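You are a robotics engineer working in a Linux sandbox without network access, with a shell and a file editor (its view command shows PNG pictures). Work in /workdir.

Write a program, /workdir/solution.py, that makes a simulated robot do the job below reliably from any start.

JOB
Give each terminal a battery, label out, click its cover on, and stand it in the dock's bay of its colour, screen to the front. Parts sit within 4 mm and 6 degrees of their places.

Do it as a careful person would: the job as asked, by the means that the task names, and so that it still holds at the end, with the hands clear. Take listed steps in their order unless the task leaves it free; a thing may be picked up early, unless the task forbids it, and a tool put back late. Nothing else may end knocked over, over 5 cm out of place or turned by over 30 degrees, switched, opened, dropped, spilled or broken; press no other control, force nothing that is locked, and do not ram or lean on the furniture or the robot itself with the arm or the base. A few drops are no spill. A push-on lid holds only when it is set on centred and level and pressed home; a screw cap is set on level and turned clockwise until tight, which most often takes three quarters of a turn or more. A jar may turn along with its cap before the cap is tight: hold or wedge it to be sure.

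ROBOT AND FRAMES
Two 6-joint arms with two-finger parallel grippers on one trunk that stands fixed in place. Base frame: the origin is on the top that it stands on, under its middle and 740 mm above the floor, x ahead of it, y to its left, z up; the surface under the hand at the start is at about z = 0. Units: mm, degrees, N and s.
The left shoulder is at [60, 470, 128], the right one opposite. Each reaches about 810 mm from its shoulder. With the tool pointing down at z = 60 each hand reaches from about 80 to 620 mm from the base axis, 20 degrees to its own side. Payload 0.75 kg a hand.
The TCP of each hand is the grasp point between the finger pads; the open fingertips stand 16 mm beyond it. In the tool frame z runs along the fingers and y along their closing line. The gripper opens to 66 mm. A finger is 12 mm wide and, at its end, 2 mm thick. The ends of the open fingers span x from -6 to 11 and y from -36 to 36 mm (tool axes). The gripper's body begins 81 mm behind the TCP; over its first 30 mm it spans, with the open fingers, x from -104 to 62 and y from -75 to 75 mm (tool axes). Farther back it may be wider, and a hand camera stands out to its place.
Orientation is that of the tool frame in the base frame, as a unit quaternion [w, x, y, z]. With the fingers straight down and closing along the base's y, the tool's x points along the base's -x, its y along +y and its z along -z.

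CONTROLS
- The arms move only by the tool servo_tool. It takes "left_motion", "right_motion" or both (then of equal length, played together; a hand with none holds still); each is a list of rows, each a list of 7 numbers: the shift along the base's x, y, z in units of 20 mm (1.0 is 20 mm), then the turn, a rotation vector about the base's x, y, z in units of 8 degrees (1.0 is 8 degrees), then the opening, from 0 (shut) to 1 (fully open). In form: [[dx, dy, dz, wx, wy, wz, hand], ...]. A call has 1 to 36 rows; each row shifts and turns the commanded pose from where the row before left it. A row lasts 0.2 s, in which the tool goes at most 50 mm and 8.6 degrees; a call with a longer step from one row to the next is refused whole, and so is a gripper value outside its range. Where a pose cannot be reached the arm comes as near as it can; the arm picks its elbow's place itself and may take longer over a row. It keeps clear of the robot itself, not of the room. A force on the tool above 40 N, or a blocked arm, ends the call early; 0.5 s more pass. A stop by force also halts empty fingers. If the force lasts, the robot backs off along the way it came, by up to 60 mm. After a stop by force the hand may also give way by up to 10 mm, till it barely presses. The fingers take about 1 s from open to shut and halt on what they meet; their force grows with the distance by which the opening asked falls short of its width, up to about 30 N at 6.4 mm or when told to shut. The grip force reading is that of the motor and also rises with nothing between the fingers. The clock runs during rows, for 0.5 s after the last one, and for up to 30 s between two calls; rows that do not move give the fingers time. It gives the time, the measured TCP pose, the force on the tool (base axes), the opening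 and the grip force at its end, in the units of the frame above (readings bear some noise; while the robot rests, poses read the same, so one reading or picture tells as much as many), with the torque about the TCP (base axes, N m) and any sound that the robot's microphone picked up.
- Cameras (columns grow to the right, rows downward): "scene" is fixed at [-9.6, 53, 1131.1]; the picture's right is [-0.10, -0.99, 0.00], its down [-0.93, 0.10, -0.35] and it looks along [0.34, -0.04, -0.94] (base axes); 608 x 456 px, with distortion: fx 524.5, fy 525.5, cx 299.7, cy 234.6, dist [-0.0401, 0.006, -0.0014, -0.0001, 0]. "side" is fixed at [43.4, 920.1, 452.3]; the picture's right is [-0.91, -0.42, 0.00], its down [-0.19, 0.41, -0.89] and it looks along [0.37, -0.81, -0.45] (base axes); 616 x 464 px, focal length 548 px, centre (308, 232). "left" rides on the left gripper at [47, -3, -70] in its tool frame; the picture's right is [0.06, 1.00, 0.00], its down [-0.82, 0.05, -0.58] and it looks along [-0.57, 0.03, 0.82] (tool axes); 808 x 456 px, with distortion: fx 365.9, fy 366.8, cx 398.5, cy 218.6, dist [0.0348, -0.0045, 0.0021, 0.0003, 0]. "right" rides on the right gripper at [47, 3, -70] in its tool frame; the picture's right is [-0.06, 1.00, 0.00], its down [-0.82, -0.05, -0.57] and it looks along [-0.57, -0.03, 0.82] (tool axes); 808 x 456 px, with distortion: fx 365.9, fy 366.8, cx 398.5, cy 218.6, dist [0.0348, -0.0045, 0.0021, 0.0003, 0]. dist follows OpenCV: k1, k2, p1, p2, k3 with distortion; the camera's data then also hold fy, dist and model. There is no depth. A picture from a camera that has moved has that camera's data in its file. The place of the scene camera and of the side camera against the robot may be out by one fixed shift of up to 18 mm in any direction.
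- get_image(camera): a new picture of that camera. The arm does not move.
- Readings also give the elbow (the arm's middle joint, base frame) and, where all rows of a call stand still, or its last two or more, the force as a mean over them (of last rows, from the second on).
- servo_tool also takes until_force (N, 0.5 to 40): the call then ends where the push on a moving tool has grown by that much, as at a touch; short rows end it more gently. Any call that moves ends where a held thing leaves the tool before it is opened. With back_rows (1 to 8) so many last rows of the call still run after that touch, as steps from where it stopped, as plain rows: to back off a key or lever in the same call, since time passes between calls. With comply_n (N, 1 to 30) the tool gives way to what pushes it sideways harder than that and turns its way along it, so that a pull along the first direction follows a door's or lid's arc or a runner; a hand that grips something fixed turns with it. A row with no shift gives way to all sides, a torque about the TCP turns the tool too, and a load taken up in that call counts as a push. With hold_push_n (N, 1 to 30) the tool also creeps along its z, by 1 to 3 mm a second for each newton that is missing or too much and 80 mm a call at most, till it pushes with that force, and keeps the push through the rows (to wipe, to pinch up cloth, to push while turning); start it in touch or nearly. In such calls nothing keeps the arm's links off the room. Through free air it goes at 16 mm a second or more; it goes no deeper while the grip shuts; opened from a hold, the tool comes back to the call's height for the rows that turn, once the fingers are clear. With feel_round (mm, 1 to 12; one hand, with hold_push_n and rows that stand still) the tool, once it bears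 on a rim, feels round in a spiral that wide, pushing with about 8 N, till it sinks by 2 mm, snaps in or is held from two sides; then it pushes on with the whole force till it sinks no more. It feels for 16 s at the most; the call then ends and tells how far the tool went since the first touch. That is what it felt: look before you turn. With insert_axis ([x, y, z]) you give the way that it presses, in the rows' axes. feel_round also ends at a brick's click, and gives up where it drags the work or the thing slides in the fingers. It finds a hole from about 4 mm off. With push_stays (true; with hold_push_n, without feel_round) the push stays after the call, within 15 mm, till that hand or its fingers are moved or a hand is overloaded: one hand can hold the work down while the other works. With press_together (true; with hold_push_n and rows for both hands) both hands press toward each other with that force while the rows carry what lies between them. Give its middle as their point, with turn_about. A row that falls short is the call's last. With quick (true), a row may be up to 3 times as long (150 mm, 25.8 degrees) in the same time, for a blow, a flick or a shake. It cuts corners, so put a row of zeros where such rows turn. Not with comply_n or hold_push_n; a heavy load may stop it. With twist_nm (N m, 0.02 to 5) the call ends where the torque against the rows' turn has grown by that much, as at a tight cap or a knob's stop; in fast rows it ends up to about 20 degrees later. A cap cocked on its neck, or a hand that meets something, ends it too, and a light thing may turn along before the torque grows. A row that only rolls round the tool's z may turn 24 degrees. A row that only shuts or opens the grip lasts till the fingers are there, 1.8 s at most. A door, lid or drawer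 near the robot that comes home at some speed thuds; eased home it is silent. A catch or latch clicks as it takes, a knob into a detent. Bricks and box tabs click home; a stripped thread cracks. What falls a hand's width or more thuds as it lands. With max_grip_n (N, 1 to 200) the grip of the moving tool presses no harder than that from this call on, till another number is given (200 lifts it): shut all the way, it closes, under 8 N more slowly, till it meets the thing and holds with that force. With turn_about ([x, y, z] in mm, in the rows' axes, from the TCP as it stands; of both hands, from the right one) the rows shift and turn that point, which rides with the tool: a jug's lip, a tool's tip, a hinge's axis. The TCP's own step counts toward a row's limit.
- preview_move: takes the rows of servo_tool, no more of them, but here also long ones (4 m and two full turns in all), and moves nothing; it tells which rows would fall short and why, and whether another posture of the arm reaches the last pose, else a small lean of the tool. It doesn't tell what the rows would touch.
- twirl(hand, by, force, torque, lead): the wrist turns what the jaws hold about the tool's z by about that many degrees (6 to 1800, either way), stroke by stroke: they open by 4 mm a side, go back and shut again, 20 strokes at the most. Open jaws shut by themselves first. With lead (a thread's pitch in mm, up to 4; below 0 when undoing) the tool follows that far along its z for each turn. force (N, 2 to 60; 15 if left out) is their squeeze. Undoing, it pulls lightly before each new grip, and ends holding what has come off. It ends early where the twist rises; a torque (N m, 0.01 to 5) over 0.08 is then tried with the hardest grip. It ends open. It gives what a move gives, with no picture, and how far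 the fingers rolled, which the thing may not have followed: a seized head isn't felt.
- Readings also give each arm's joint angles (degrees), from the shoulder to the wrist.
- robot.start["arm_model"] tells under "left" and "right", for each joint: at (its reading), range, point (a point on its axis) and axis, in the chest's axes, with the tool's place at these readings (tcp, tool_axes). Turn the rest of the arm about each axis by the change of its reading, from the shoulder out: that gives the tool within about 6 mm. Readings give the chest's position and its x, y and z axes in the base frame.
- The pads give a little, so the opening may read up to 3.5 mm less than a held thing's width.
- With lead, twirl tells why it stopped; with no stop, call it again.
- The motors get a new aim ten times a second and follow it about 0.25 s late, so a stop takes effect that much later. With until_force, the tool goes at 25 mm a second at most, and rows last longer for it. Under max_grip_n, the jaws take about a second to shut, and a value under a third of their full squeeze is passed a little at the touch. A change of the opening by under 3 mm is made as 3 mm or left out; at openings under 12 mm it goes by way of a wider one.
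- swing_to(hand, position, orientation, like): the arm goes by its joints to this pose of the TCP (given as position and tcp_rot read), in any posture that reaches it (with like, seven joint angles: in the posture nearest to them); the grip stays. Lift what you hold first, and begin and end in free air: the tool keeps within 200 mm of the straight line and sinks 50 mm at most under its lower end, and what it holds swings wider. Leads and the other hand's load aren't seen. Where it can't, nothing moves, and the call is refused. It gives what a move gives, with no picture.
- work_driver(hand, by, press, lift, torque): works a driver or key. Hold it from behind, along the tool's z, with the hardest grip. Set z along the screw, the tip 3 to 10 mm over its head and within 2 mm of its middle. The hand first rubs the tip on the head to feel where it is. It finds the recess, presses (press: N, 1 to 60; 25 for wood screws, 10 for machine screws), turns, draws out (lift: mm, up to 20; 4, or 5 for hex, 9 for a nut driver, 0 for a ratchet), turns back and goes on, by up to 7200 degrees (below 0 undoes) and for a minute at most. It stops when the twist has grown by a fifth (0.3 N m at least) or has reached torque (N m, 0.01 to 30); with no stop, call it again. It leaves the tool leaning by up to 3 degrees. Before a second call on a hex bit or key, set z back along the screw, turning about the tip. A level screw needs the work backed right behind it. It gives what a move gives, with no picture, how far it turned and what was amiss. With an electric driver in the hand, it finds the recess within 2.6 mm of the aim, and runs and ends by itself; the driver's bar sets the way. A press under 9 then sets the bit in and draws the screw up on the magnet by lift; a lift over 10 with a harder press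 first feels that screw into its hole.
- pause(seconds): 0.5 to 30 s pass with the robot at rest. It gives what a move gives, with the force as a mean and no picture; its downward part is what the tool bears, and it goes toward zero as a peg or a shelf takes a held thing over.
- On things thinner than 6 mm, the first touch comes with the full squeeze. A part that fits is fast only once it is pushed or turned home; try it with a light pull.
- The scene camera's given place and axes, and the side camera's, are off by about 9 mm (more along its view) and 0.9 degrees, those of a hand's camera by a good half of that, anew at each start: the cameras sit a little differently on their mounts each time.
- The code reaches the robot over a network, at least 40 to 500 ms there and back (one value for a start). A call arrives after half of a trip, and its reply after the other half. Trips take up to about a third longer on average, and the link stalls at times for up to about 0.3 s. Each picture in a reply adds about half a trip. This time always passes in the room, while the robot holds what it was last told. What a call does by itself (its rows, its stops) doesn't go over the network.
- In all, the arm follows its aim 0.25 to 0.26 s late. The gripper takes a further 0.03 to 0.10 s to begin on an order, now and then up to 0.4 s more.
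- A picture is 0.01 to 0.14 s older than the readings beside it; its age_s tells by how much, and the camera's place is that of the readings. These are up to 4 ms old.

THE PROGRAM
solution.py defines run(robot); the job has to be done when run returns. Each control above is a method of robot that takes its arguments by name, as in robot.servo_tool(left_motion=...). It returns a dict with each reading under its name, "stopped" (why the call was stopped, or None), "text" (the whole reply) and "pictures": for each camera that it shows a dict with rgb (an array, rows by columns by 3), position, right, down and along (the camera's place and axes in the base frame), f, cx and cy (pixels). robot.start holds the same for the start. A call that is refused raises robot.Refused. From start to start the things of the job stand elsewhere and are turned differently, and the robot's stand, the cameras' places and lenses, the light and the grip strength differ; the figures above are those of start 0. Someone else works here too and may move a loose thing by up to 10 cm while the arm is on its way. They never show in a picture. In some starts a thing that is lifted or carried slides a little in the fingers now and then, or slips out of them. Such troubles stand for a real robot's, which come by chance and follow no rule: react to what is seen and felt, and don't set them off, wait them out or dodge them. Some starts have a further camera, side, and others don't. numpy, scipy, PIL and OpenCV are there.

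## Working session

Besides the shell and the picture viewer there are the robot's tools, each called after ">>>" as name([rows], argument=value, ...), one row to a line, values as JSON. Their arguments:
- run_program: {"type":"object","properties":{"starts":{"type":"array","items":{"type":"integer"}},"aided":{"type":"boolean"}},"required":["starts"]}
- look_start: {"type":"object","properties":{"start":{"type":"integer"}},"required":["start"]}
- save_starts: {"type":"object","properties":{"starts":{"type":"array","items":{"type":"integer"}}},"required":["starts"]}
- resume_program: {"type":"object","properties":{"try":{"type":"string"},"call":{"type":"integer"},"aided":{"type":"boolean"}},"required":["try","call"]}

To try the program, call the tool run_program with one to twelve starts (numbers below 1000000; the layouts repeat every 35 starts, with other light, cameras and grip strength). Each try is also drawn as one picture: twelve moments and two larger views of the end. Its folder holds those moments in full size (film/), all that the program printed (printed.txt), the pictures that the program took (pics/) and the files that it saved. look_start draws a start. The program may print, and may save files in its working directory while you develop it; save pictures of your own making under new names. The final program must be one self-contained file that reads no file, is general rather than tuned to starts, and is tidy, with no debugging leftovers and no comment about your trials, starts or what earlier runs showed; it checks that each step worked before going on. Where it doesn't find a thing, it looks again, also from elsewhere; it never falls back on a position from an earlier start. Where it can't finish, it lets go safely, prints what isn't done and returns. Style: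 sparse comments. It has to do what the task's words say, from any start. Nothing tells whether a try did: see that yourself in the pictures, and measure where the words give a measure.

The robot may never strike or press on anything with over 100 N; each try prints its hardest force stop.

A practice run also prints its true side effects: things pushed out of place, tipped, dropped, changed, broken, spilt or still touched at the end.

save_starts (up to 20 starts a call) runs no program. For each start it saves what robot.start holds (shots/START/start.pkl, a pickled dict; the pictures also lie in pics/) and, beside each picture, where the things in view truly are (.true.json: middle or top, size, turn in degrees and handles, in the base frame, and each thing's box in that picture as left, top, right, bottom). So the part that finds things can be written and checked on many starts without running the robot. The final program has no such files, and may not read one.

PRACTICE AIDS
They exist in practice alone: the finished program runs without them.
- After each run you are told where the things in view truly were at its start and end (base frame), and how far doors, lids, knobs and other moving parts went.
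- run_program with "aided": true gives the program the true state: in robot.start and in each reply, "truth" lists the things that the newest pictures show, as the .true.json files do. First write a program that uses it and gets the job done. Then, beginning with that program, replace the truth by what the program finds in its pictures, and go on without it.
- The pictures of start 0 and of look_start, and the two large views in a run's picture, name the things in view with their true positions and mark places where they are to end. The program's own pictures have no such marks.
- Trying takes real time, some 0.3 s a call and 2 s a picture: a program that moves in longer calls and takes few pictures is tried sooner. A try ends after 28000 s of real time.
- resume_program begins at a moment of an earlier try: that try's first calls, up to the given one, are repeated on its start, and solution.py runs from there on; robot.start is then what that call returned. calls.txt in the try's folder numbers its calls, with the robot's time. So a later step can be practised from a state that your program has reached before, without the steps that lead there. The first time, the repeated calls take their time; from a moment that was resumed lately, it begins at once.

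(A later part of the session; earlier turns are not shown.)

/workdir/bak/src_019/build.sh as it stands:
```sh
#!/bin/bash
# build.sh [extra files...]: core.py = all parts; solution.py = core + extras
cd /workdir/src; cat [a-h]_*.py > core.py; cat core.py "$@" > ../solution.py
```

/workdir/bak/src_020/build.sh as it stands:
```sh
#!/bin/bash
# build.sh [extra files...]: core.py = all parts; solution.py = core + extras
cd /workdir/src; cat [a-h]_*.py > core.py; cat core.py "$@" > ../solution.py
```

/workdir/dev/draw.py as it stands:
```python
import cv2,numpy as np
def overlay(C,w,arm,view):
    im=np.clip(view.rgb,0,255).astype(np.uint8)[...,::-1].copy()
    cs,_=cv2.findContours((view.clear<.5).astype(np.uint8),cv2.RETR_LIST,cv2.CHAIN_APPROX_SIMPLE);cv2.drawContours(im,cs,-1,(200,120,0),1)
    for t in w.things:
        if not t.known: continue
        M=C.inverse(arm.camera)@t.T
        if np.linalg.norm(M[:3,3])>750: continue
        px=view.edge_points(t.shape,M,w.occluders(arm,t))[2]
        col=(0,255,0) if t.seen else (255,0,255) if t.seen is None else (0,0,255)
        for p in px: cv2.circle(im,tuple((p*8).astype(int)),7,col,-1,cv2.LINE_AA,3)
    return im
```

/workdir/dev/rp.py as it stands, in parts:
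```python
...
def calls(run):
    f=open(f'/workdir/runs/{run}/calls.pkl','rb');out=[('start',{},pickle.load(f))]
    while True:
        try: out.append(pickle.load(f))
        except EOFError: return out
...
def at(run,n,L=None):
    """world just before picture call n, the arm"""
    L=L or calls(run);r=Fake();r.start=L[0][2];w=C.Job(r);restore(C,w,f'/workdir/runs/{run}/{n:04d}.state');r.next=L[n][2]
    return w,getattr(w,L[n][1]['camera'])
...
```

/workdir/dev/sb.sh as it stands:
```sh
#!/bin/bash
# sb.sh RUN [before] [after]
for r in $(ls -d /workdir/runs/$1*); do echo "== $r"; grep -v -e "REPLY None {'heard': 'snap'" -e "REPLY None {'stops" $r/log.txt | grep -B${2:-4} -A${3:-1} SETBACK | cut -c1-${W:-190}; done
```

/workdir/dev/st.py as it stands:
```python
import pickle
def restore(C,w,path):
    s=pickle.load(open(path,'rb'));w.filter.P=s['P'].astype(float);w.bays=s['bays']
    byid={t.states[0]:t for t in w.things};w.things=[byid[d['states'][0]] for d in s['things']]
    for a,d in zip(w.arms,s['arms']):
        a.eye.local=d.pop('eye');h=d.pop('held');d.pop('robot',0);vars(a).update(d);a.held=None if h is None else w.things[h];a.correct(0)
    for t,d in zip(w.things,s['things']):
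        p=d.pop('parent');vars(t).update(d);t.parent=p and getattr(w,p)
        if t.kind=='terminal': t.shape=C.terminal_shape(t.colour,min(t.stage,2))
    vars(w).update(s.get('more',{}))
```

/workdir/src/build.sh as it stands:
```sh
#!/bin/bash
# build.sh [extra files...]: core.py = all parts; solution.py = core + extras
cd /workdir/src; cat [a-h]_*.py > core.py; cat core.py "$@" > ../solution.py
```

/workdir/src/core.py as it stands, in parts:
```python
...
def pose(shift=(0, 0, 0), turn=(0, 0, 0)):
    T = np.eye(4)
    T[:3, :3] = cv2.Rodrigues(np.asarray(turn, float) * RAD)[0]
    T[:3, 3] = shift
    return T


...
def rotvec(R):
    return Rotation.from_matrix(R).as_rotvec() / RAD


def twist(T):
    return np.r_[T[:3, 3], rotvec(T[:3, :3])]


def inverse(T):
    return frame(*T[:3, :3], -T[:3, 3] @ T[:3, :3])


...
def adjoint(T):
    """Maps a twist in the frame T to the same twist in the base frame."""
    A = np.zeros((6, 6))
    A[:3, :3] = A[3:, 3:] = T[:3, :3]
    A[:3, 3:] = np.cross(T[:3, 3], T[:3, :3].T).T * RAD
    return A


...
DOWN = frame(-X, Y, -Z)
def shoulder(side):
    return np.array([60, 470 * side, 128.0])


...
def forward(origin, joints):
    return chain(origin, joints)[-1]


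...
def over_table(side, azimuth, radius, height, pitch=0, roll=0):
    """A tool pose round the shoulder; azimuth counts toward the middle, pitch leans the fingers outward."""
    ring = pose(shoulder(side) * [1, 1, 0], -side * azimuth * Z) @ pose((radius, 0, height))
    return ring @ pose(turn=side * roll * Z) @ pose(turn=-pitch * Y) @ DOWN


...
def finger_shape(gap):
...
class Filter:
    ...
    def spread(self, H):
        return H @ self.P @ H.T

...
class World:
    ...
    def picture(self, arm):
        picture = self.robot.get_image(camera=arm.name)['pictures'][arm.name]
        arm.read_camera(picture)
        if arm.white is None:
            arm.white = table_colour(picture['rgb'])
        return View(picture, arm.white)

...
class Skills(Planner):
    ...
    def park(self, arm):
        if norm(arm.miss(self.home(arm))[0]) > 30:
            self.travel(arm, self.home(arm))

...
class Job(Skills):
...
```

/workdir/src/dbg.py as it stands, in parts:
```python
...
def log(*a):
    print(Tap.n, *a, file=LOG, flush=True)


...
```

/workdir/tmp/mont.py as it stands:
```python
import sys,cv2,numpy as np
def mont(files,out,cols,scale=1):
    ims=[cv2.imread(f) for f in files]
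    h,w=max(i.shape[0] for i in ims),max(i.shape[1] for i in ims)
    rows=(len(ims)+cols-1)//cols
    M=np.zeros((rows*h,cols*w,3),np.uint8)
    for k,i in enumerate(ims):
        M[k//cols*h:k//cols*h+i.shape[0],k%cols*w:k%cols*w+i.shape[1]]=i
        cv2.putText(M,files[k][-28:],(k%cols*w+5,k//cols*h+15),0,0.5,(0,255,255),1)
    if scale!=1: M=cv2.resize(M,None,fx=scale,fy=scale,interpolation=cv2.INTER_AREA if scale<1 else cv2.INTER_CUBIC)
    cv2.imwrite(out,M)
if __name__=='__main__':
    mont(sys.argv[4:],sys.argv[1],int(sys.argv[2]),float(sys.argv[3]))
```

View /workdir/tmp/m.png

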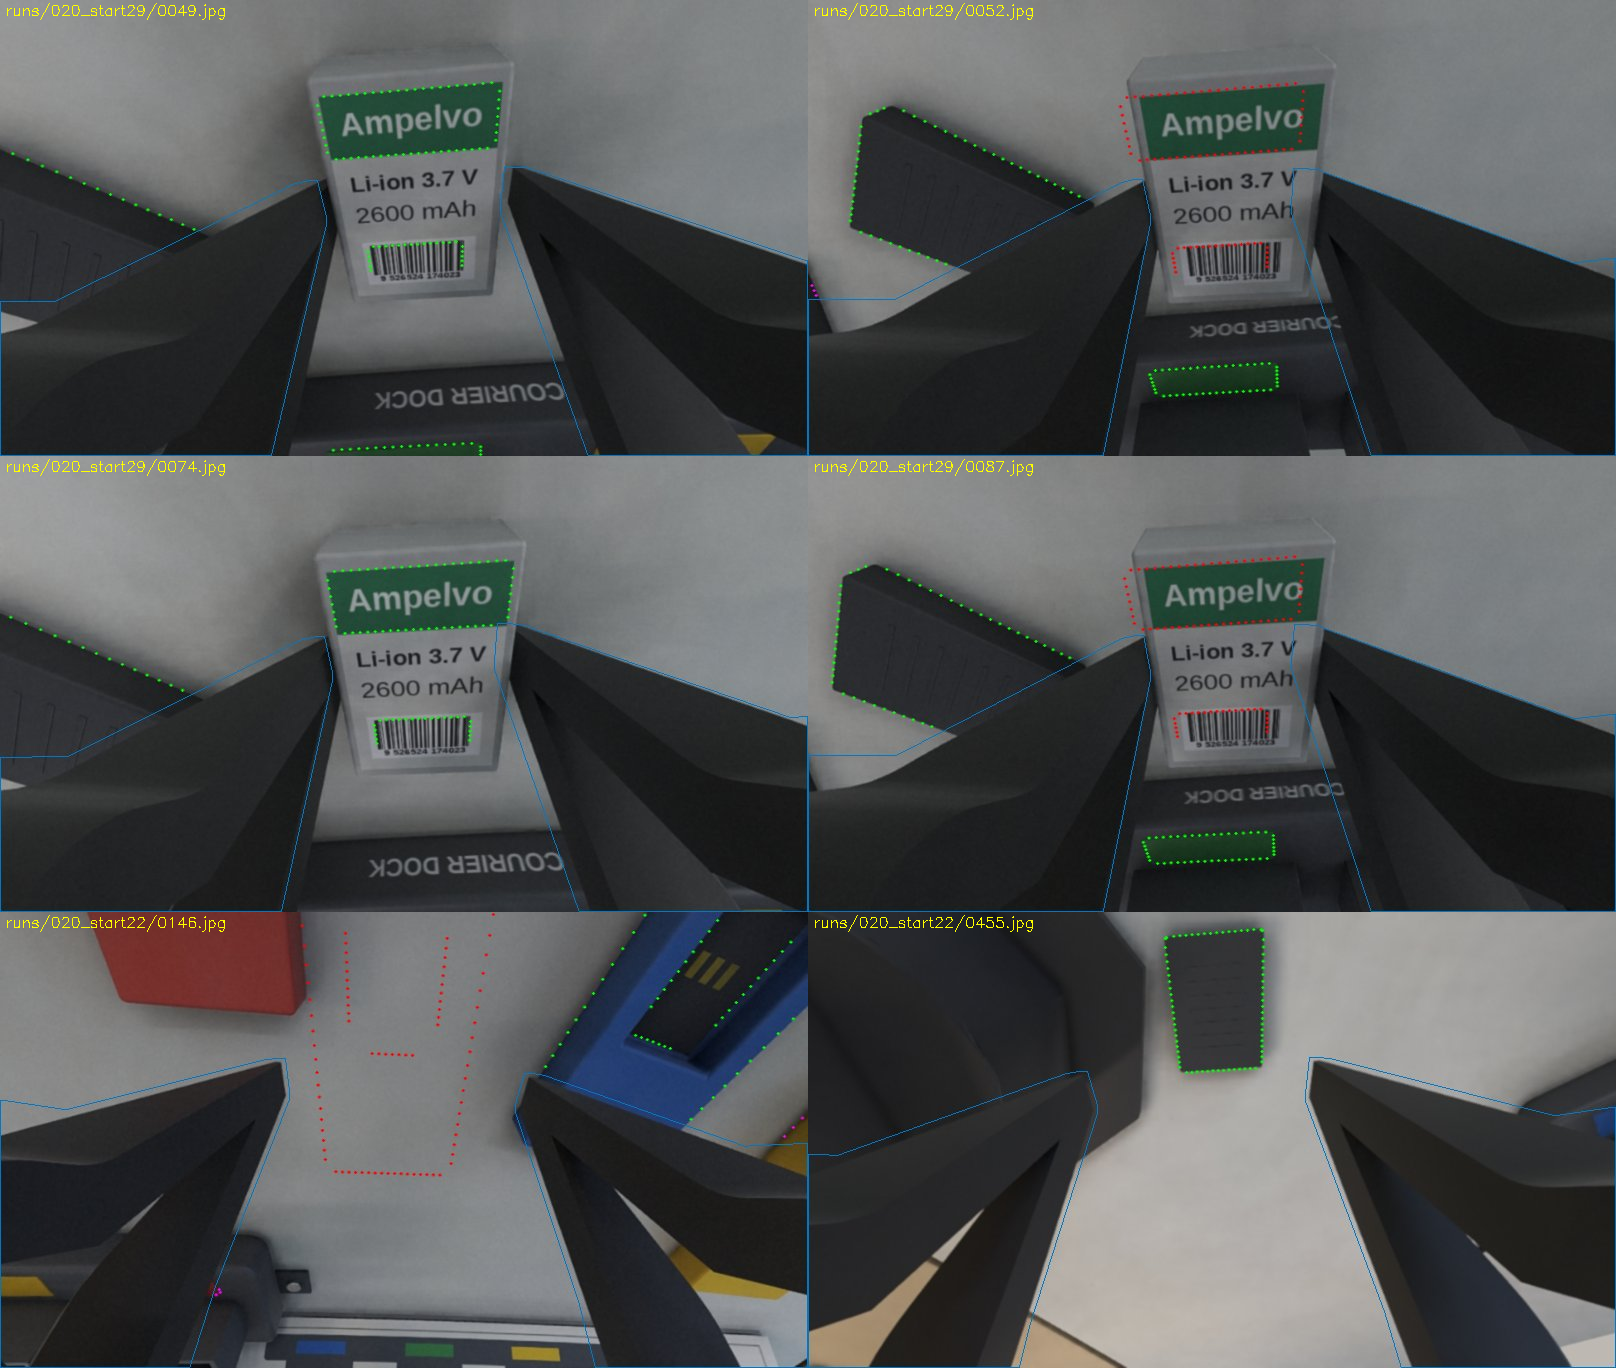

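```bash
cd /workdir; cat > tmp/t1.py <<'E'
from rp import *
import glob
for run in sorted(glob.glob('/workdir/runs/020*')):
    run=run.split('/')[-1];L=calls(run)
    ns=sorted(int(f[-10:-6]) for f in glob.glob(f'/workdir/runs/{run}/*.state'))
    print(run)
    for n in ns[:6]:
        w,arm=at(run,n,L);v=w.picture(arm)
        H = np.zeros((6, len(w.filter.P)));H[:, arm.eye.states] = -C.adjoint(arm.eye.local)
        prior = w.filter.spread(H) + C.MODEL_ERROR
        fit = v.fit(C.finger_shape(arm.gap), C.inverse(arm.camera) @ arm.T, prior)
        print('  ',n,arm.name,C.twist(arm.eye.local),'q %.2f'%fit.quality,fit.shift)
    w,arm=at(run,ns[-1],L);print('   end',[C.twist(a.eye.local) for a in w.arms])
E
./py tmp/t1.py; dev/sb.sh 020_start13 4 1;  dev/sb.sh 020_start16 7 1; dev/sb.sh 020_start3 3 1
```

```text
020_start13
   4 left [0. 0. 0. 0. 0. 0.] q 0.93 [ 2.6  2.4  2.9  0.4  0.5 -0.2]
   7 right [0. 0. 0. 0. 0. 0.] q 1.00 [ 1.6  4.3 -3.1 -0.4 -0.4  0.2]
   10 left [-2.6 -2.4 -2.9 -0.3 -0.4  0.1] q 1.00 [-0.   0.   0.   0.1  0.2 -0. ]
   12 right [-1.6 -4.3  3.   0.3  0.3 -0.2] q 1.00 [ 0.   0.  -0.  -0.1 -0.2  0. ]
   14 left [-2.6 -2.4 -2.9 -0.3 -0.5  0.1] q 0.86 [-0.   0.   0.   0.1  0.1 -0. ]
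   16 right [-1.6 -4.3  3.1  0.3  0.3 -0.2] q 0.73 [ 0.   0.  -0.  -0.  -0.1  0. ]
   end [array([-2.6, -2.4, -2.9, -0.3, -0.7,  0.1]), array([-1.7, -4.3,  3. ,  0.2,  0.4, -0.2])]
020_start16
   4 left [0. 0. 0. 0. 0. 0.] q 0.98 [-1.9  2.2  9.5 -0.  -0.1 -0.2]
   7 right [0. 0. 0. 0. 0. 0.] q 0.83 [ 5.3  2.1 -3.5  0.1 -0.2 -0.1]
   10 left [ 1.9 -2.1 -9.5  0.   0.1  0.2] q 0.90 [ 0.  -0.   0.1 -0.  -0.  -0. ]
   12 right [-5.3 -2.1  3.5 -0.1  0.1  0. ] q 0.98 [ 0.   0.  -0.  -0.  -0.1 -0. ]
   14 left [ 1.9 -2.1 -9.5  0.1  0.1  0.2] q 0.89 [-0.  -0.   0.   0.  -0.1 -0. ]
   16 right [-5.3 -2.1  3.5 -0.1  0.2  0.1] q 0.79 [ 0.  0. -0.  0. -0.  0.]
   end [array([ 2. , -2.1, -9.7,  0.1,  0.1,  0.2]), array([-5.3, -2. ,  3.5, -0.3,  0.1,  0. ])]
020_start22
   4 left [0. 0. 0. 0. 0. 0.] q 0.95 [-3.7  1.6  3.5 -0.  -0.5  0.2]
   7 right [0. 0. 0. 0. 0. 0.] q 0.96 [ 0.2 -1.7 -3.9  0.2 -0.3 -0.3]
   10 left [ 3.7 -1.6 -3.5  0.   0.4 -0.2] q 0.96 [ 0.   0.   0.   0.  -0.2  0. ]
   12 right [-0.2  1.7  3.9 -0.2  0.3  0.2] q 1.00 [-0.  -0.   0.   0.1 -0.1 -0. ]
   14 left [ 3.7 -1.7 -3.5 -0.   0.5 -0.2] q 0.95 [ 0.   0.  -0.   0.  -0.1  0. ]
   16 right [-0.2  1.7  3.9 -0.2  0.3  0.3] q 0.88 [-0.   0.   0.1  0.  -0.   0. ]
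   end [array([ 3.6, -1.6, -3.4,  0.1,  0.4, -0.2]), array([-0.2,  1.8,  3.8, -0.2,  0.3,  0.3])]
020_start25
   4 left [0. 0. 0. 0. 0. 0.] q 0.89 [-4.5 -1.   0.   0.3 -0.2  0.7]
   7 right [0. 0. 0. 0. 0. 0.] q 0.93 [ 4.7  2.5 -2.8  0.3  0.2  0.1]
   10 left [ 4.5  1.  -0.  -0.2  0.1 -0.6] q 0.98 [-0.   0.1  0.   0.1 -0.1  0.1]
   12 right [-4.6 -2.5  2.8 -0.3 -0.1 -0.1] q 1.00 [ 0.   0.  -0.   0.1  0.   0. ]
   14 left [ 4.6  0.9 -0.  -0.3  0.1 -0.7] q 0.91 [-0.   0.   0.   0.1 -0.1  0.1]
   16 right [-4.7 -2.5  2.8 -0.3 -0.1 -0.1] q 0.79 [ 0.  -0.  -0.   0.1  0.   0. ]
   end [array([ 4.5,  0.9, -0. , -0.3, -0. , -0.8]), array([-4.8, -2.5,  2.9, -0.5, -0.1, -0.1])]
020_start29
   4 left [0. 0. 0. 0. 0. 0.] q 0.96 [ 0.1 -4.2  4.5 -0.1  0.1  0.2]
   7 right [0. 0. 0. 0. 0. 0.] q 0.56 [  0.3   3.3 -13.4  -0.3  -0.4   0.2]
   10 left [-0.1  4.2 -4.5  0.1 -0.1 -0.2] q 1.00 [-0. -0.  0. -0.  0.  0.]
   12 right [ 0.2 -0.4  1.5 -0.1 -0.   0. ] q 0.71 [  0.2   2.4 -12.8   0.2   0.3  -1. ]
   14 left [-0.1  4.2 -4.5  0.1 -0.1 -0.2] q 0.95 [-0. -0.  0.  0.  0.  0.]
   16 right [ 0.  -2.8 14.2 -0.1 -0.2  0.9] q 0.54 [-0.   0.1  0.1 -0.1  0.1 -0.1]
   end [array([-0.1,  4.2, -4.6,  0.2, -0.2, -0.2]), array([ 0.3, -3.1, 14.4,  0.3,  0.2,  1.2])]
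020_start3
   4 left [0. 0. 0. 0. 0. 0.] q 0.64 [-4.  -2.  -3.   0.3  0.   0.1]
   7 right [0. 0. 0. 0. 0. 0.] q 0.96 [-4.1 -0.2  7.5 -0.1  0.3 -0.3]
   10 left [-0.1  0.6 -2.2  0.1  0.1 -0. ] q 0.63 [-4.  -1.6 -4.9  0.3  0.  -0.4]
   12 right [ 4.1  0.2 -7.5  0.1 -0.3  0.3] q 1.00 [-0.  -0.   0.  -0.1  0.1 -0.1]
   14 left [ 2.   0.9 -2.1  0.2 -0.1 -0.1] q 0.97 [-5.9 -3.6  2.7  0.7 -0.1  0.2]
   16 right [ 4.1  0.2 -7.5  0.1 -0.3  0.3] q 0.82 [-0. -0.  0. -0.  0. -0.]
   end [array([ 7.9,  4.4, -5. , -0.4, -0.1, -0.3]), array([ 4.1,  0.2, -7.6,  0.1, -0.6,  0.3])]
== /workdir/runs/020_start13
178 clasp battery 35.1
180 look r .+...+..... 0.1s
180 held [-0.   0.  -1.2 -0.1  1.   0.2]
181 REPLY stopped in row 11 (right hand): the held thing left the tool; the commanded pose is now the measured one {}
181 SETBACK the right arm was stopped
186 look r ++...+..+.. 0.2s
--
284 look l ..+.+.... 0.1s
284 held [ 0.1  0.1 -1.2  0.1 -0.3 -0.2]
284 put blue terminal [230. -10.   0.   0.   0.  90.]
285 REPLY stopped in row 18 (left hand): the held thing left the tool; the commanded pose is now the measured one {}
285 SETBACK the left arm was stopped
291 look r ++..+.... 0.2s
== /workdir/runs/020_start16
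402   align [  5.8  -4.1 -23.2] 2.4
404 look r .....+. 0.0s
404   align [  5.9  -4.1 -23.1] 2.5
406 look r .....+. 0.1s
406   align [  6.   -4.2 -23.1] 2.5
408 look r .....+. 0.1s
408   align [  5.9  -4.2 -23.1] 2.6
408 SETBACK the right arm does not settle
411 pick battery right [ 179.7 -571.5   -0.     0.3   -0.3  -72.9] [ -0.   -3.   26.  127.3 127.3   0. ]
--
419   align [  6.8  -9.1 -31.5] 1.7
421 look r .....+. 0.0s
421   align [  6.9  -9.2 -31.4] 1.7
423 look r .....+. 0.0s
423   align [  9.6 -11.  -32.5] 2.6
425 look r .....+. 0.0s
425   align [ 23.5 -10.9 -51.1] 8.2
425 SETBACK the battery has moved
427 pick battery right [ 179.7 -571.5   -0.     0.4   -0.4  -72.9] [ -0.   -3.   26.  127.3 127.3   0. ]
429 look r ....... 0.0s
429 SETBACK the battery is not where it was
432 REPLY stopped in row 3 (right hand): the force on the tool passed its limit at 47 N (the readings are from after the stop) (hand on the robot's body); the commanded pose is now the measu
432 SETBACK the right arm was stopped
436 look r ....._. 0.1s
--
461 look r ....._. 0.1s
463 look l ....._. 0.1s
465 look r ....._. 0.1s
467 look l +.+.._. 0.1s
469 look r ....._. 0.1s
471 look l ....._. 0.1s
474 look r ....._. 0.1s
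474 SETBACK no battery within reach
479 look r ....._. 0.1s
--
505 look r ..+.._. 0.1s
507 look l ....._. 0.1s
509 look r ....._. 0.1s
511 look l +.+.._. 0.1s
513 look r ....._. 0.1s
515 look l ....._. 0.1s
518 look r ....._. 0.1s
518 SETBACK no battery within reach
518 Traceback (most recent call last):
== /workdir/runs/020_start3
279 docked [ 0.2 -1.2  0.5  1.   0.   0.1]
279 pick blue terminal left [403.5 382.4   0.   -0.    0.   54.6] [ -0.  -11.   20.  127.3 127.3   0. ]
281 look l ..+.x.... 0.2s
281 SETBACK the blue terminal is not where it was
286 look l ..+.+.... 0.2s
```

```bash
cd /workdir; R=runs/020_start29; python3 tmp/mont.py tmp/m.png 2 1 $R/0007.jpg $R/0012.jpg $R/0016.jpg runs/020_start3/0004.jpg runs/020_start16/0404.jpg runs/020_start16/0425.jpg;  grep -n "^43[0-2] REPLY s" runs/020_start16/log.txt; ./py - <<'E'
from rp import *
L=calls('020_start16')
for n in list(range(388,400))+[407,409,410,412,414,416,418,420,422,424,426,427,428,430,431,432]:
    if L[n][0]=='servo_tool': print(n,L[n][2]['text'][:200].split('\n')[0],L[n][2].get('right_joint angles'),L[n][2].get('right_position'))
print(L[403][2]['text'])
E
```

```text
352:432 REPLY stopped in row 3 (right hand): the force on the tool passed its limit at 47 N (the readings are from after the stop) (hand on the robot's body); the commanded pose is now the measured one {'stops so far': '1, the hardest at 47 N'}
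389 time_s: 535.6 [-37.8, -30.9, 0.0, 150.9, -5.3, 59.7, 128.3] [175.3, -579.7, 66.9]
391 time_s: 536.7 [-37.8, -30.8, 0.0, 151.0, -5.3, 59.6, 128.3] [175.1, -579.6, 66.4]
393 time_s: 537.9 [-37.8, -30.8, 0.0, 151.0, -5.4, 59.6, 128.3] [174.7, -579.5, 66.0]
395 time_s: 539.1 [-37.8, -30.8, 0.0, 151.1, -5.4, 59.6, 128.3] [174.6, -579.4, 65.8]
397 time_s: 540.2 [-37.8, -30.8, 0.0, 151.1, -5.4, 59.6, 128.3] [174.5, -579.3, 65.7]
399 time_s: 541.4 [-37.8, -30.8, 0.0, 151.1, -5.4, 59.6, 128.3] [174.4, -579.3, 65.6]
407 time_s: 546.1 [-37.8, -30.8, 0.0, 151.2, -5.4, 59.6, 128.3] [174.2, -579.1, 65.4]
409 time_s: 547.5 [-37.8, -30.8, 0.0, 151.2, -5.4, 59.5, 128.3] [174.1, -579.0, 65.3]
410 time_s: 548.7 [-37.8, -30.8, 0.0, 151.2, -5.6, 59.2, 128.3] [174.6, -580.0, 65.4]
412 time_s: 551.3 [-40.1, -28.9, 0.0, 147.8, -3.1, 59.4, 125.2] [188.3, -590.4, 75.2]
414 time_s: 553.1 [-37.5, -33.6, 0.0, 150.9, -4.5, 62.0, 127.9] [172.9, -574.2, 74.3]
416 time_s: 554.3 [-37.5, -33.6, 0.0, 150.9, -4.5, 62.0, 127.9] [172.8, -574.1, 74.2]
418 time_s: 555.4 [-37.5, -33.6, 0.0, 150.9, -4.5, 62.0, 127.9] [172.6, -574.0, 74.0]
420 time_s: 556.6 [-37.5, -33.6, 0.0, 150.9, -4.5, 62.0, 127.9] [172.5, -573.9, 73.9]
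422 time_s: 558.0 [-36.7, -34.0, 0.0, 151.0, -5.2, 63.0, 128.5] [170.3, -572.5, 75.3]
424 time_s: 559.5 [-33.9, -36.8, 0.0, 148.8, -9.7, 70.5, 130.1] [157.0, -573.3, 94.2]
426 time_s: 560.9 [-33.9, -36.8, 0.0, 148.8, -9.8, 70.6, 130.1] [156.8, -573.4, 94.5]
427 time_s: 562.1 [-34.3, -36.8, 0.0, 148.5, -10.0, 70.5, 129.8] [157.2, -575.9, 95.7]
428 time_s: 564.2 [-33.2, -36.5, 0.0, 147.7, -17.8, 78.2, 134.8] [127.2, -585.5, 107.8]
430 time_s: 565.6 [-33.2, -36.5, 0.0, 147.7, -17.8, 78.3, 134.8] [127.4, -585.6, 108.1]
431 time_s: 566.8 [-33.0, -36.7, 0.0, 147.6, -17.7, 78.5, 134.6] [127.7, -584.7, 108.7]
432 time_s: 568.3 [-34.7, -34.3, 0.0, 147.9, -18.1, 74.7, 134.2] [132.8, -593.4, 100.5]
time_s: 543.8
left_position: [305.1, 381.1, 264.2]
left_tcp_rot: [-0.002, 0.181, 0.983, -0.012]
left_contact_force: [2.9, -3.1, 2.0]
left_torque: [-0.05, -0.06, 0.06]
left_finger_gap: 65.5
left_grip_force: 0.0
left_joint angles: [18.9, -18.2, 0.0, 102.0, 1.4, 96.2, -1.9]
left_elbow: [25.1, 481.9, 431.9]
right_position: [174.4, -579.2, 65.6]
right_tcp_rot: [0.03, 0.989, 0.144, -0.028]
right_contact_force: [0.7, 1.6, 1.9]
right_torque: [0.08, 0.04, -0.09]
right_finger_gap: 43.4
right_grip_force: 0.0
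right_joint angles: [-37.8, -30.8, 0.0, 151.1, -5.4, 59.6, 128.3]
right_elbow: [-20.8, -406.9, 416.2]
right hand out of reach, approached as far as the arm can: row 1 (row 1: the arm would meet the robot's body; short by 7.0 mm and 1.0 degrees)
right joints allow a turn about the tool's z of: [40.0, -170.0]
chest position: [-0.0, -0.1, 128.1]
chest axes: [[1.0, 0.0, 0.0], [0.0, 1.0, 0.0], [0.0, 0.0, 1.0]]
```

View /workdir/tmp/m.png

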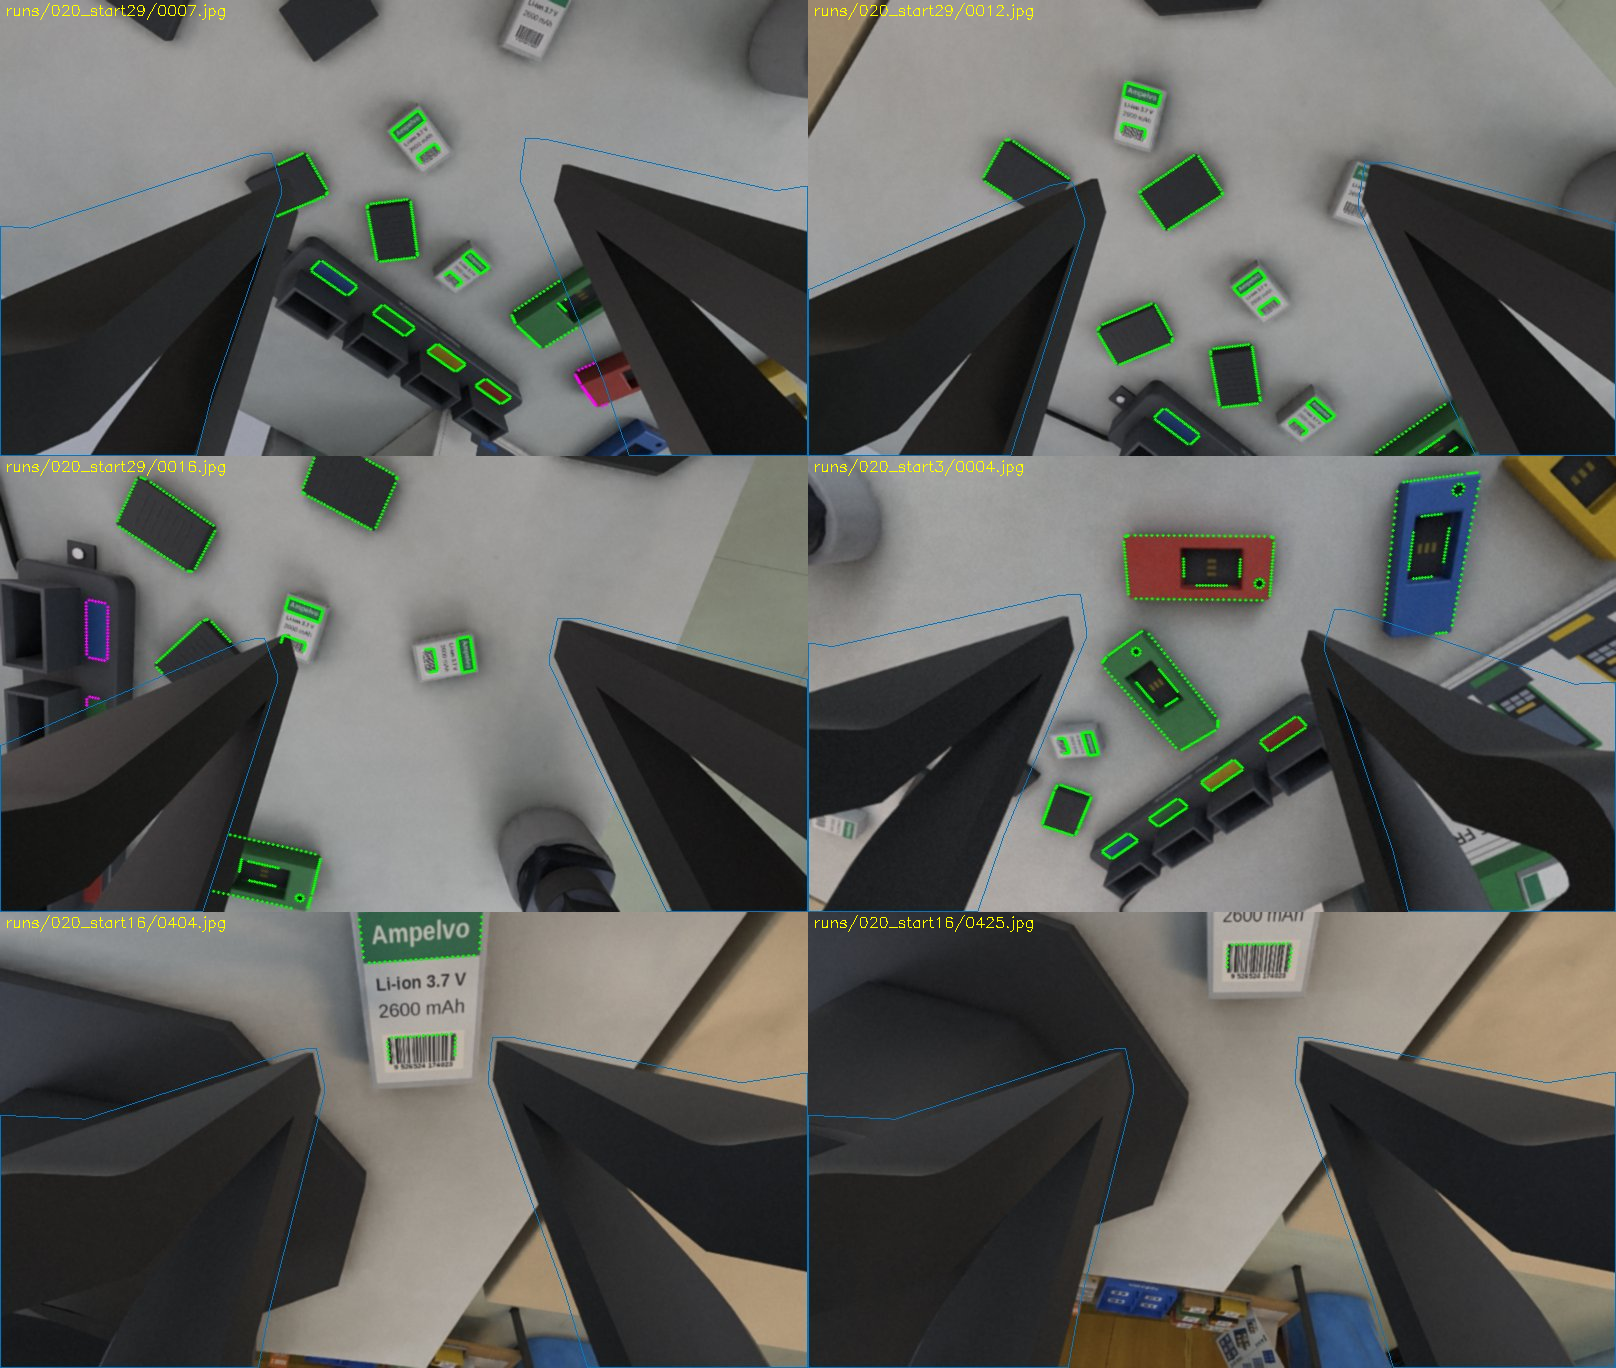

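```bash
cd /workdir; cat > src/x_prev.py <<'E'
def main(robot):
    w=Job(robot);arm=w.right
    w.park(w.left);w.park(arm)
    def preview(poses,gap):
        poses=[forward(arm.nominal,arm.aim)]+poses
        rows=[(np.r_[b[:3, 3] - a[:3, 3], rotvec(b[:3, :3] @ a[:3, :3].T)]/np.repeat([20,8],3)).tolist()+[gap/66] for a,b in zip(poses,poses[1:])]
        return robot.preview_move(right_motion=rows)
    out=[]
    for az in (55,-38):
      for roll in (0,45,90,135,180,-135,-90,-45):
        for pitch,z in ((0,20),(0,75),(-20,20)):
            P=[over_table(-1,az,260,200,0,np.clip(roll,-90,90))]
            def T(r):
                ring=pose(shoulder(-1)*[1,1,0],az*Z)@pose((r,0,z))
                return ring@pose(turn=-pitch*Y)@pose(turn=roll*Z)@DOWN
            P=[T(r) for r in range(260,95,-5)]
            try: r=preview(P,55)
            except robot.Refused as e: log(az,roll,pitch,z,'REFUSED',e);continue
            log(az,roll,pitch,z,r['text'])
E
src/build.sh dbg.py x_prev.py
```

```text
(no output)
```

>>> run_program(starts=[22])

```text
start 22: the program ran to its end; ended at 17 s after 50 calls; force stops 0; side effects: none; picture: runs/021_start22/film.png
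truly, at the start (base frame, mm): red terminal middle [162.0, 194.0, 11.0], turned 90.0 degrees; battery pack middle [-36.0, -259.0, 9.0], turned -10.0 degrees; yellow terminal middle [248.0, 404.0, 11.0], turned 84.0 degrees; battery pack middle [174.0, -108.0, 9.0], turned -113.0 degrees; green terminal middle [210.0, 98.0, 11.0], turned 88.0 degrees; battery pack middle [9.0, -137.0, 9.0], turned 14.0 degrees; blue terminal middle [154.0, 297.0, 11.0], turned 72.0 degrees; battery pack middle [440.0, -389.0, 9.0], turned -59.0 degrees; battery cover middle [228.0, -195.0, 6.0], turned -74.0 degrees; battery cover middle [116.0, -250.0, 6.0], turned -102.0 degrees; battery cover middle [253.0, -398.0, 6.0], turned -79.0 degrees; battery cover middle [139.0, -350.0, 6.0], turned -124.0 degrees; terminal leaflet middle [481.0, 263.0, 133.0], turned -91.0 degrees
truly, at the end (base frame, mm): red terminal middle [162.0, 194.0, 11.0], turned 90.0 degrees; battery pack middle [-36.0, -259.0, 9.0], turned -10.0 degrees; yellow terminal middle [248.0, 404.0, 11.0], turned 84.0 degrees; battery pack middle [174.0, -108.0, 9.0], turned -113.0 degrees; green terminal middle [210.0, 98.0, 11.0], turned 88.0 degrees; battery pack middle [9.0, -137.0, 9.0], turned 14.0 degrees; blue terminal middle [154.0, 297.0, 11.0], turned 72.0 degrees; battery pack middle [440.0, -389.0, 9.0], turned -59.0 degrees; battery cover middle [228.0, -195.0, 6.0], turned -74.0 degrees; battery cover middle [116.0, -250.0, 6.0], turned -102.0 degrees; battery cover middle [253.0, -398.0, 6.0], turned -79.0 degrees; battery cover middle [139.0, -350.0, 6.0], turned -124.0 degrees; terminal leaflet middle [481.0, 263.0, 133.0], turned -91.0 degrees; steel roller middle [305.0, 725.0, 24.0], turned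 -90.0 degrees
calls 50 wall 38 cpu 2
```

```bash
cd /workdir; head -c 5000 runs/021_start22/log.txt
```

```text
3 55 0 0 20 right hand would fall short: row 26, 27, 28, 29, 30, 31, 32, 33 (row 26: the arm would meet the robot's body; short by 5.0 mm and 0.0 degrees; no clear posture reaches the last pose from here)
4 55 0 0 75 right hand would fall short: row 29, 30, 31, 32, 33 (row 29: the arm would meet the robot's body; short by 5.0 mm and 0.0 degrees; no clear posture reaches the last pose from here)
5 55 0 -20 20 right hand would fall short: row 29, 30, 31, 32, 33 (row 29: the arm would meet the robot's body; short by 5.0 mm and 0.0 degrees; no clear posture reaches the last pose from here)
6 55 45 0 20 right hand would fall short: row 21, 22, 23, 24, 25, 26, 27, 28, 29, 30, 31, 32, 33 (row 21: the arm would meet the robot's body; short by 6.0 mm and 0.0 degrees; no clear posture reaches the last pose from here)
7 55 45 0 75 right hand would fall short: row 26, 27, 28, 29, 30, 31, 32, 33 (row 26: the arm would meet the robot's body; short by 7.0 mm and 0.0 degrees; no clear posture reaches the last pose from here)
8 55 45 -20 20 right hand would fall short: row 26, 27, 28, 29, 30, 31, 32, 33 (row 26: the arm would meet the robot's body; short by 6.0 mm and 0.0 degrees; no clear posture reaches the last pose from here)
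9 55 90 0 20 right hand would fall short: row 19, 20, 21, 22, 23, 24, 25, 26, 27, 28, 29, 30, 31, 32, 33 (row 19: the arm would meet the robot's body; short by 4.0 mm and 0.0 degrees; no clear posture reaches the last pose from here)
10 55 90 0 75 right hand would fall short: row 23, 24, 25, 26, 27, 28, 29, 30, 31, 32, 33 (row 23: the arm would meet the robot's body; short by 7.0 mm and 0.0 degrees; no clear posture reaches the last pose from here)
11 55 90 -20 20 right hand would fall short: row 23, 24, 25, 26, 27, 28, 29, 30, 31, 32, 33 (row 23: the arm would meet the robot's body; short by 8.0 mm and 0.0 degrees; no clear posture reaches the last pose from here)
12 55 135 0 20 right hand would fall short: row 19, 20, 21, 22, 23, 24, 25, 26, 27, 28, 29, 30, 31, 32, 33 (row 19: the arm would meet the robot's body; short by 5.0 mm and 0.0 degrees; no clear posture reaches the last pose from here)
13 55 135 0 75 right hand would fall short: row 24, 25, 26, 27, 28, 29, 30, 31, 32, 33 (row 24: the arm would meet the robot's body; short by 5.0 mm and 0.0 degrees; no clear posture reaches the last pose from here; it does with the tool turned by [-30.0, -5.0, 0.0] degrees about the base axes)
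14 55 135 -20 20 right hand would fall short: row 23, 24, 25, 26, 27, 28, 29, 30, 31, 32, 33 (row 23: the arm would meet the robot's body; short by 4.0 mm and 0.0 degrees; no clear posture reaches the last pose from here)
15 55 180 0 20 right hand would fall short: row 1, 2, 3, 4, 5, 6, 7, 8, 9, 10, 11, 12, 13, 14, 15, 16, 17, 18, 19, 20, 21, 22, 23, 24, 25, 26, 27, 28, 29, 30, 31, 32, 33 (row 1: joint 6 at its end (1 is at the shoulder); short by 10.0 mm and 5.0 degrees; no clear posture reaches the last pose from here)
16 55 180 0 75 right hand would fall short: row 1, 2, 3, 4, 5, 6, 7, 8, 9, 10, 11, 12, 13, 14, 15, 16, 17, 18, 19, 20, 21, 22, 23, 24, 25, 26, 27, 28, 29, 30, 31, 32, 33 (row 1: joint 6 at its end (1 is at the shoulder); short by 9.0 mm and 5.0 degrees; no clear posture reaches the last pose from here)
17 55 180 -20 20 right hand would fall short: row 1, 2, 3, 4, 5, 6, 7, 8, 9, 10, 11, 12, 13, 14, 15, 16, 17, 18, 19, 20, 21, 22, 23, 24, 25, 26, 27, 28, 29, 30, 31, 32, 33 (row 1: joint 6 at its end (1 is at the shoulder); short by 11.0 mm and 6.0 degrees; no clear posture reaches the last pose from here)
18 55 -135 0 20 right hand would fall short: row 21, 22, 23, 24, 25, 26, 27, 28, 29, 30, 31, 32, 33 (row 21: the arm would meet the robot's body; short by 4.0 mm and 0.0 degrees; no clear posture reaches the last pose from here)
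19 55 -135 0 75 right hand would fall short: row 26, 27, 28, 29, 30, 31, 32, 33 (row 26: the arm would meet the robot's body; short by 4.0 mm and 0.0 degrees; no clear posture reaches the last pose from here)
20 55 -135 -20 20 right hand would fall short: row 25, 26, 27, 28, 29, 30, 31, 32, 33 (row 25: the arm would meet the robot's body; short by 3.0 mm and 0.0 degrees; no clear posture reaches the last pose from here)
21 55 -90 0 20 right hand would fall short: row 19, 20, 21, 22, 23, 24, 25, 26, 27, 28, 29, 30, 31, 32, 33 (row 19: the arm would meet the robot's body; short by 7.0 mm and 0.0 degrees; no clear posture reaches the last pose from here)
22 55 -90 0 75 right hand would fall short: row 23, 24, 25, 26, 27, 28, 29, 30, 31, 32, 33 (row 23: the arm would meet the robot's body; short by 7.0 mm and 0.0 degrees; no clear posture reaches the last pose from here)
23 55 -90 -20 20 right hand would fall short: row 22, 23, 24, 25, 26, 27, 28, 29, 30, 31, 32, 33 (row 22: the arm would meet the robot's body; short by 4.0 mm and 0.0 degrees; no clear posture reaches the last pose from here)
24 55 -45 0 20 right hand would fall short: row 18, 19, 20, 21, 22, 23, 24, 25, 26, 27, 
```

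```bash
cd /workdir; python3 - <<'E'
import re
for l in open('runs/021_start22/log.txt'):
    m=re.match(r'\d+ (\S+) (\S+) (\S+) (\S+) .*?row (\d+)',l)
    if m: print(m.groups()[:4],'ok to r=',260-5*(int(m[5])-2),end=' | ' if m[3]=='0' else '\n')
E
./py - <<'E'
from rp import *
L=calls('021_start22');print({k:v for k,v in L[3][2].items() if k!='text'})
E
```

```text
('55', '0', '0', '20') ok to r= 140 | ('55', '0', '0', '75') ok to r= 125 | ('55', '0', '-20', '20') ok to r= 125
('55', '45', '0', '20') ok to r= 165 | ('55', '45', '0', '75') ok to r= 140 | ('55', '45', '-20', '20') ok to r= 140
('55', '90', '0', '20') ok to r= 175 | ('55', '90', '0', '75') ok to r= 155 | ('55', '90', '-20', '20') ok to r= 155
('55', '135', '0', '20') ok to r= 175 | ('55', '135', '0', '75') ok to r= 150 | ('55', '135', '-20', '20') ok to r= 155
('55', '180', '0', '20') ok to r= 265 | ('55', '180', '0', '75') ok to r= 265 | ('55', '180', '-20', '20') ok to r= 265
('55', '-135', '0', '20') ok to r= 165 | ('55', '-135', '0', '75') ok to r= 140 | ('55', '-135', '-20', '20') ok to r= 145
('55', '-90', '0', '20') ok to r= 175 | ('55', '-90', '0', '75') ok to r= 155 | ('55', '-90', '-20', '20') ok to r= 160
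('55', '-45', '0', '20') ok to r= 180 | ('55', '-45', '0', '75') ok to r= 155 | ('55', '-45', '-20', '20') ok to r= 155
('-38', '0', '0', '20') ok to r= 135 | ('-38', '0', '0', '75') ok to r= 120 | ('-38', '0', '-20', '20') ok to r= 120
('-38', '45', '0', '20') ok to r= 175 | ('-38', '45', '0', '75') ok to r= 155 | ('-38', '45', '-20', '20') ok to r= 155
('-38', '90', '0', '20') ok to r= 175 | ('-38', '90', '0', '75') ok to r= 160 | ('-38', '90', '-20', '20') ok to r= 155
('-38', '135', '0', '20') ok to r= 170 | ('-38', '135', '0', '75') ok to r= 145 | ('-38', '135', '-20', '20') ok to r= 150
('-38', '180', '0', '20') ok to r= 265 | ('-38', '180', '0', '75') ok to r= 265 | ('-38', '180', '-20', '20') ok to r= 265
('-38', '-135', '0', '20') ok to r= 265 | ('-38', '-135', '0', '75') ok to r= 265 | ('-38', '-135', '-20', '20') ok to r= 265
('-38', '-90', '0', '20') ok to r= 180 | ('-38', '-90', '0', '75') ok to r= 160 | ('-38', '-90', '-20', '20') ok to r= 160
('-38', '-45', '0', '20') ok to r= 175 | ('-38', '-45', '0', '75') ok to r= 150 | ('-38', '-45', '-20', '20') ok to r= 150
{'stopped': None, 'right hand would fall short': "row 26, 27, 28, 29, 30, 31, 32, 33 (row 26: the arm would meet the robot's body; short by 5.0 mm and 0.0 degrees; no clear posture reaches the last pose from here)", 'pictures': {}}
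```

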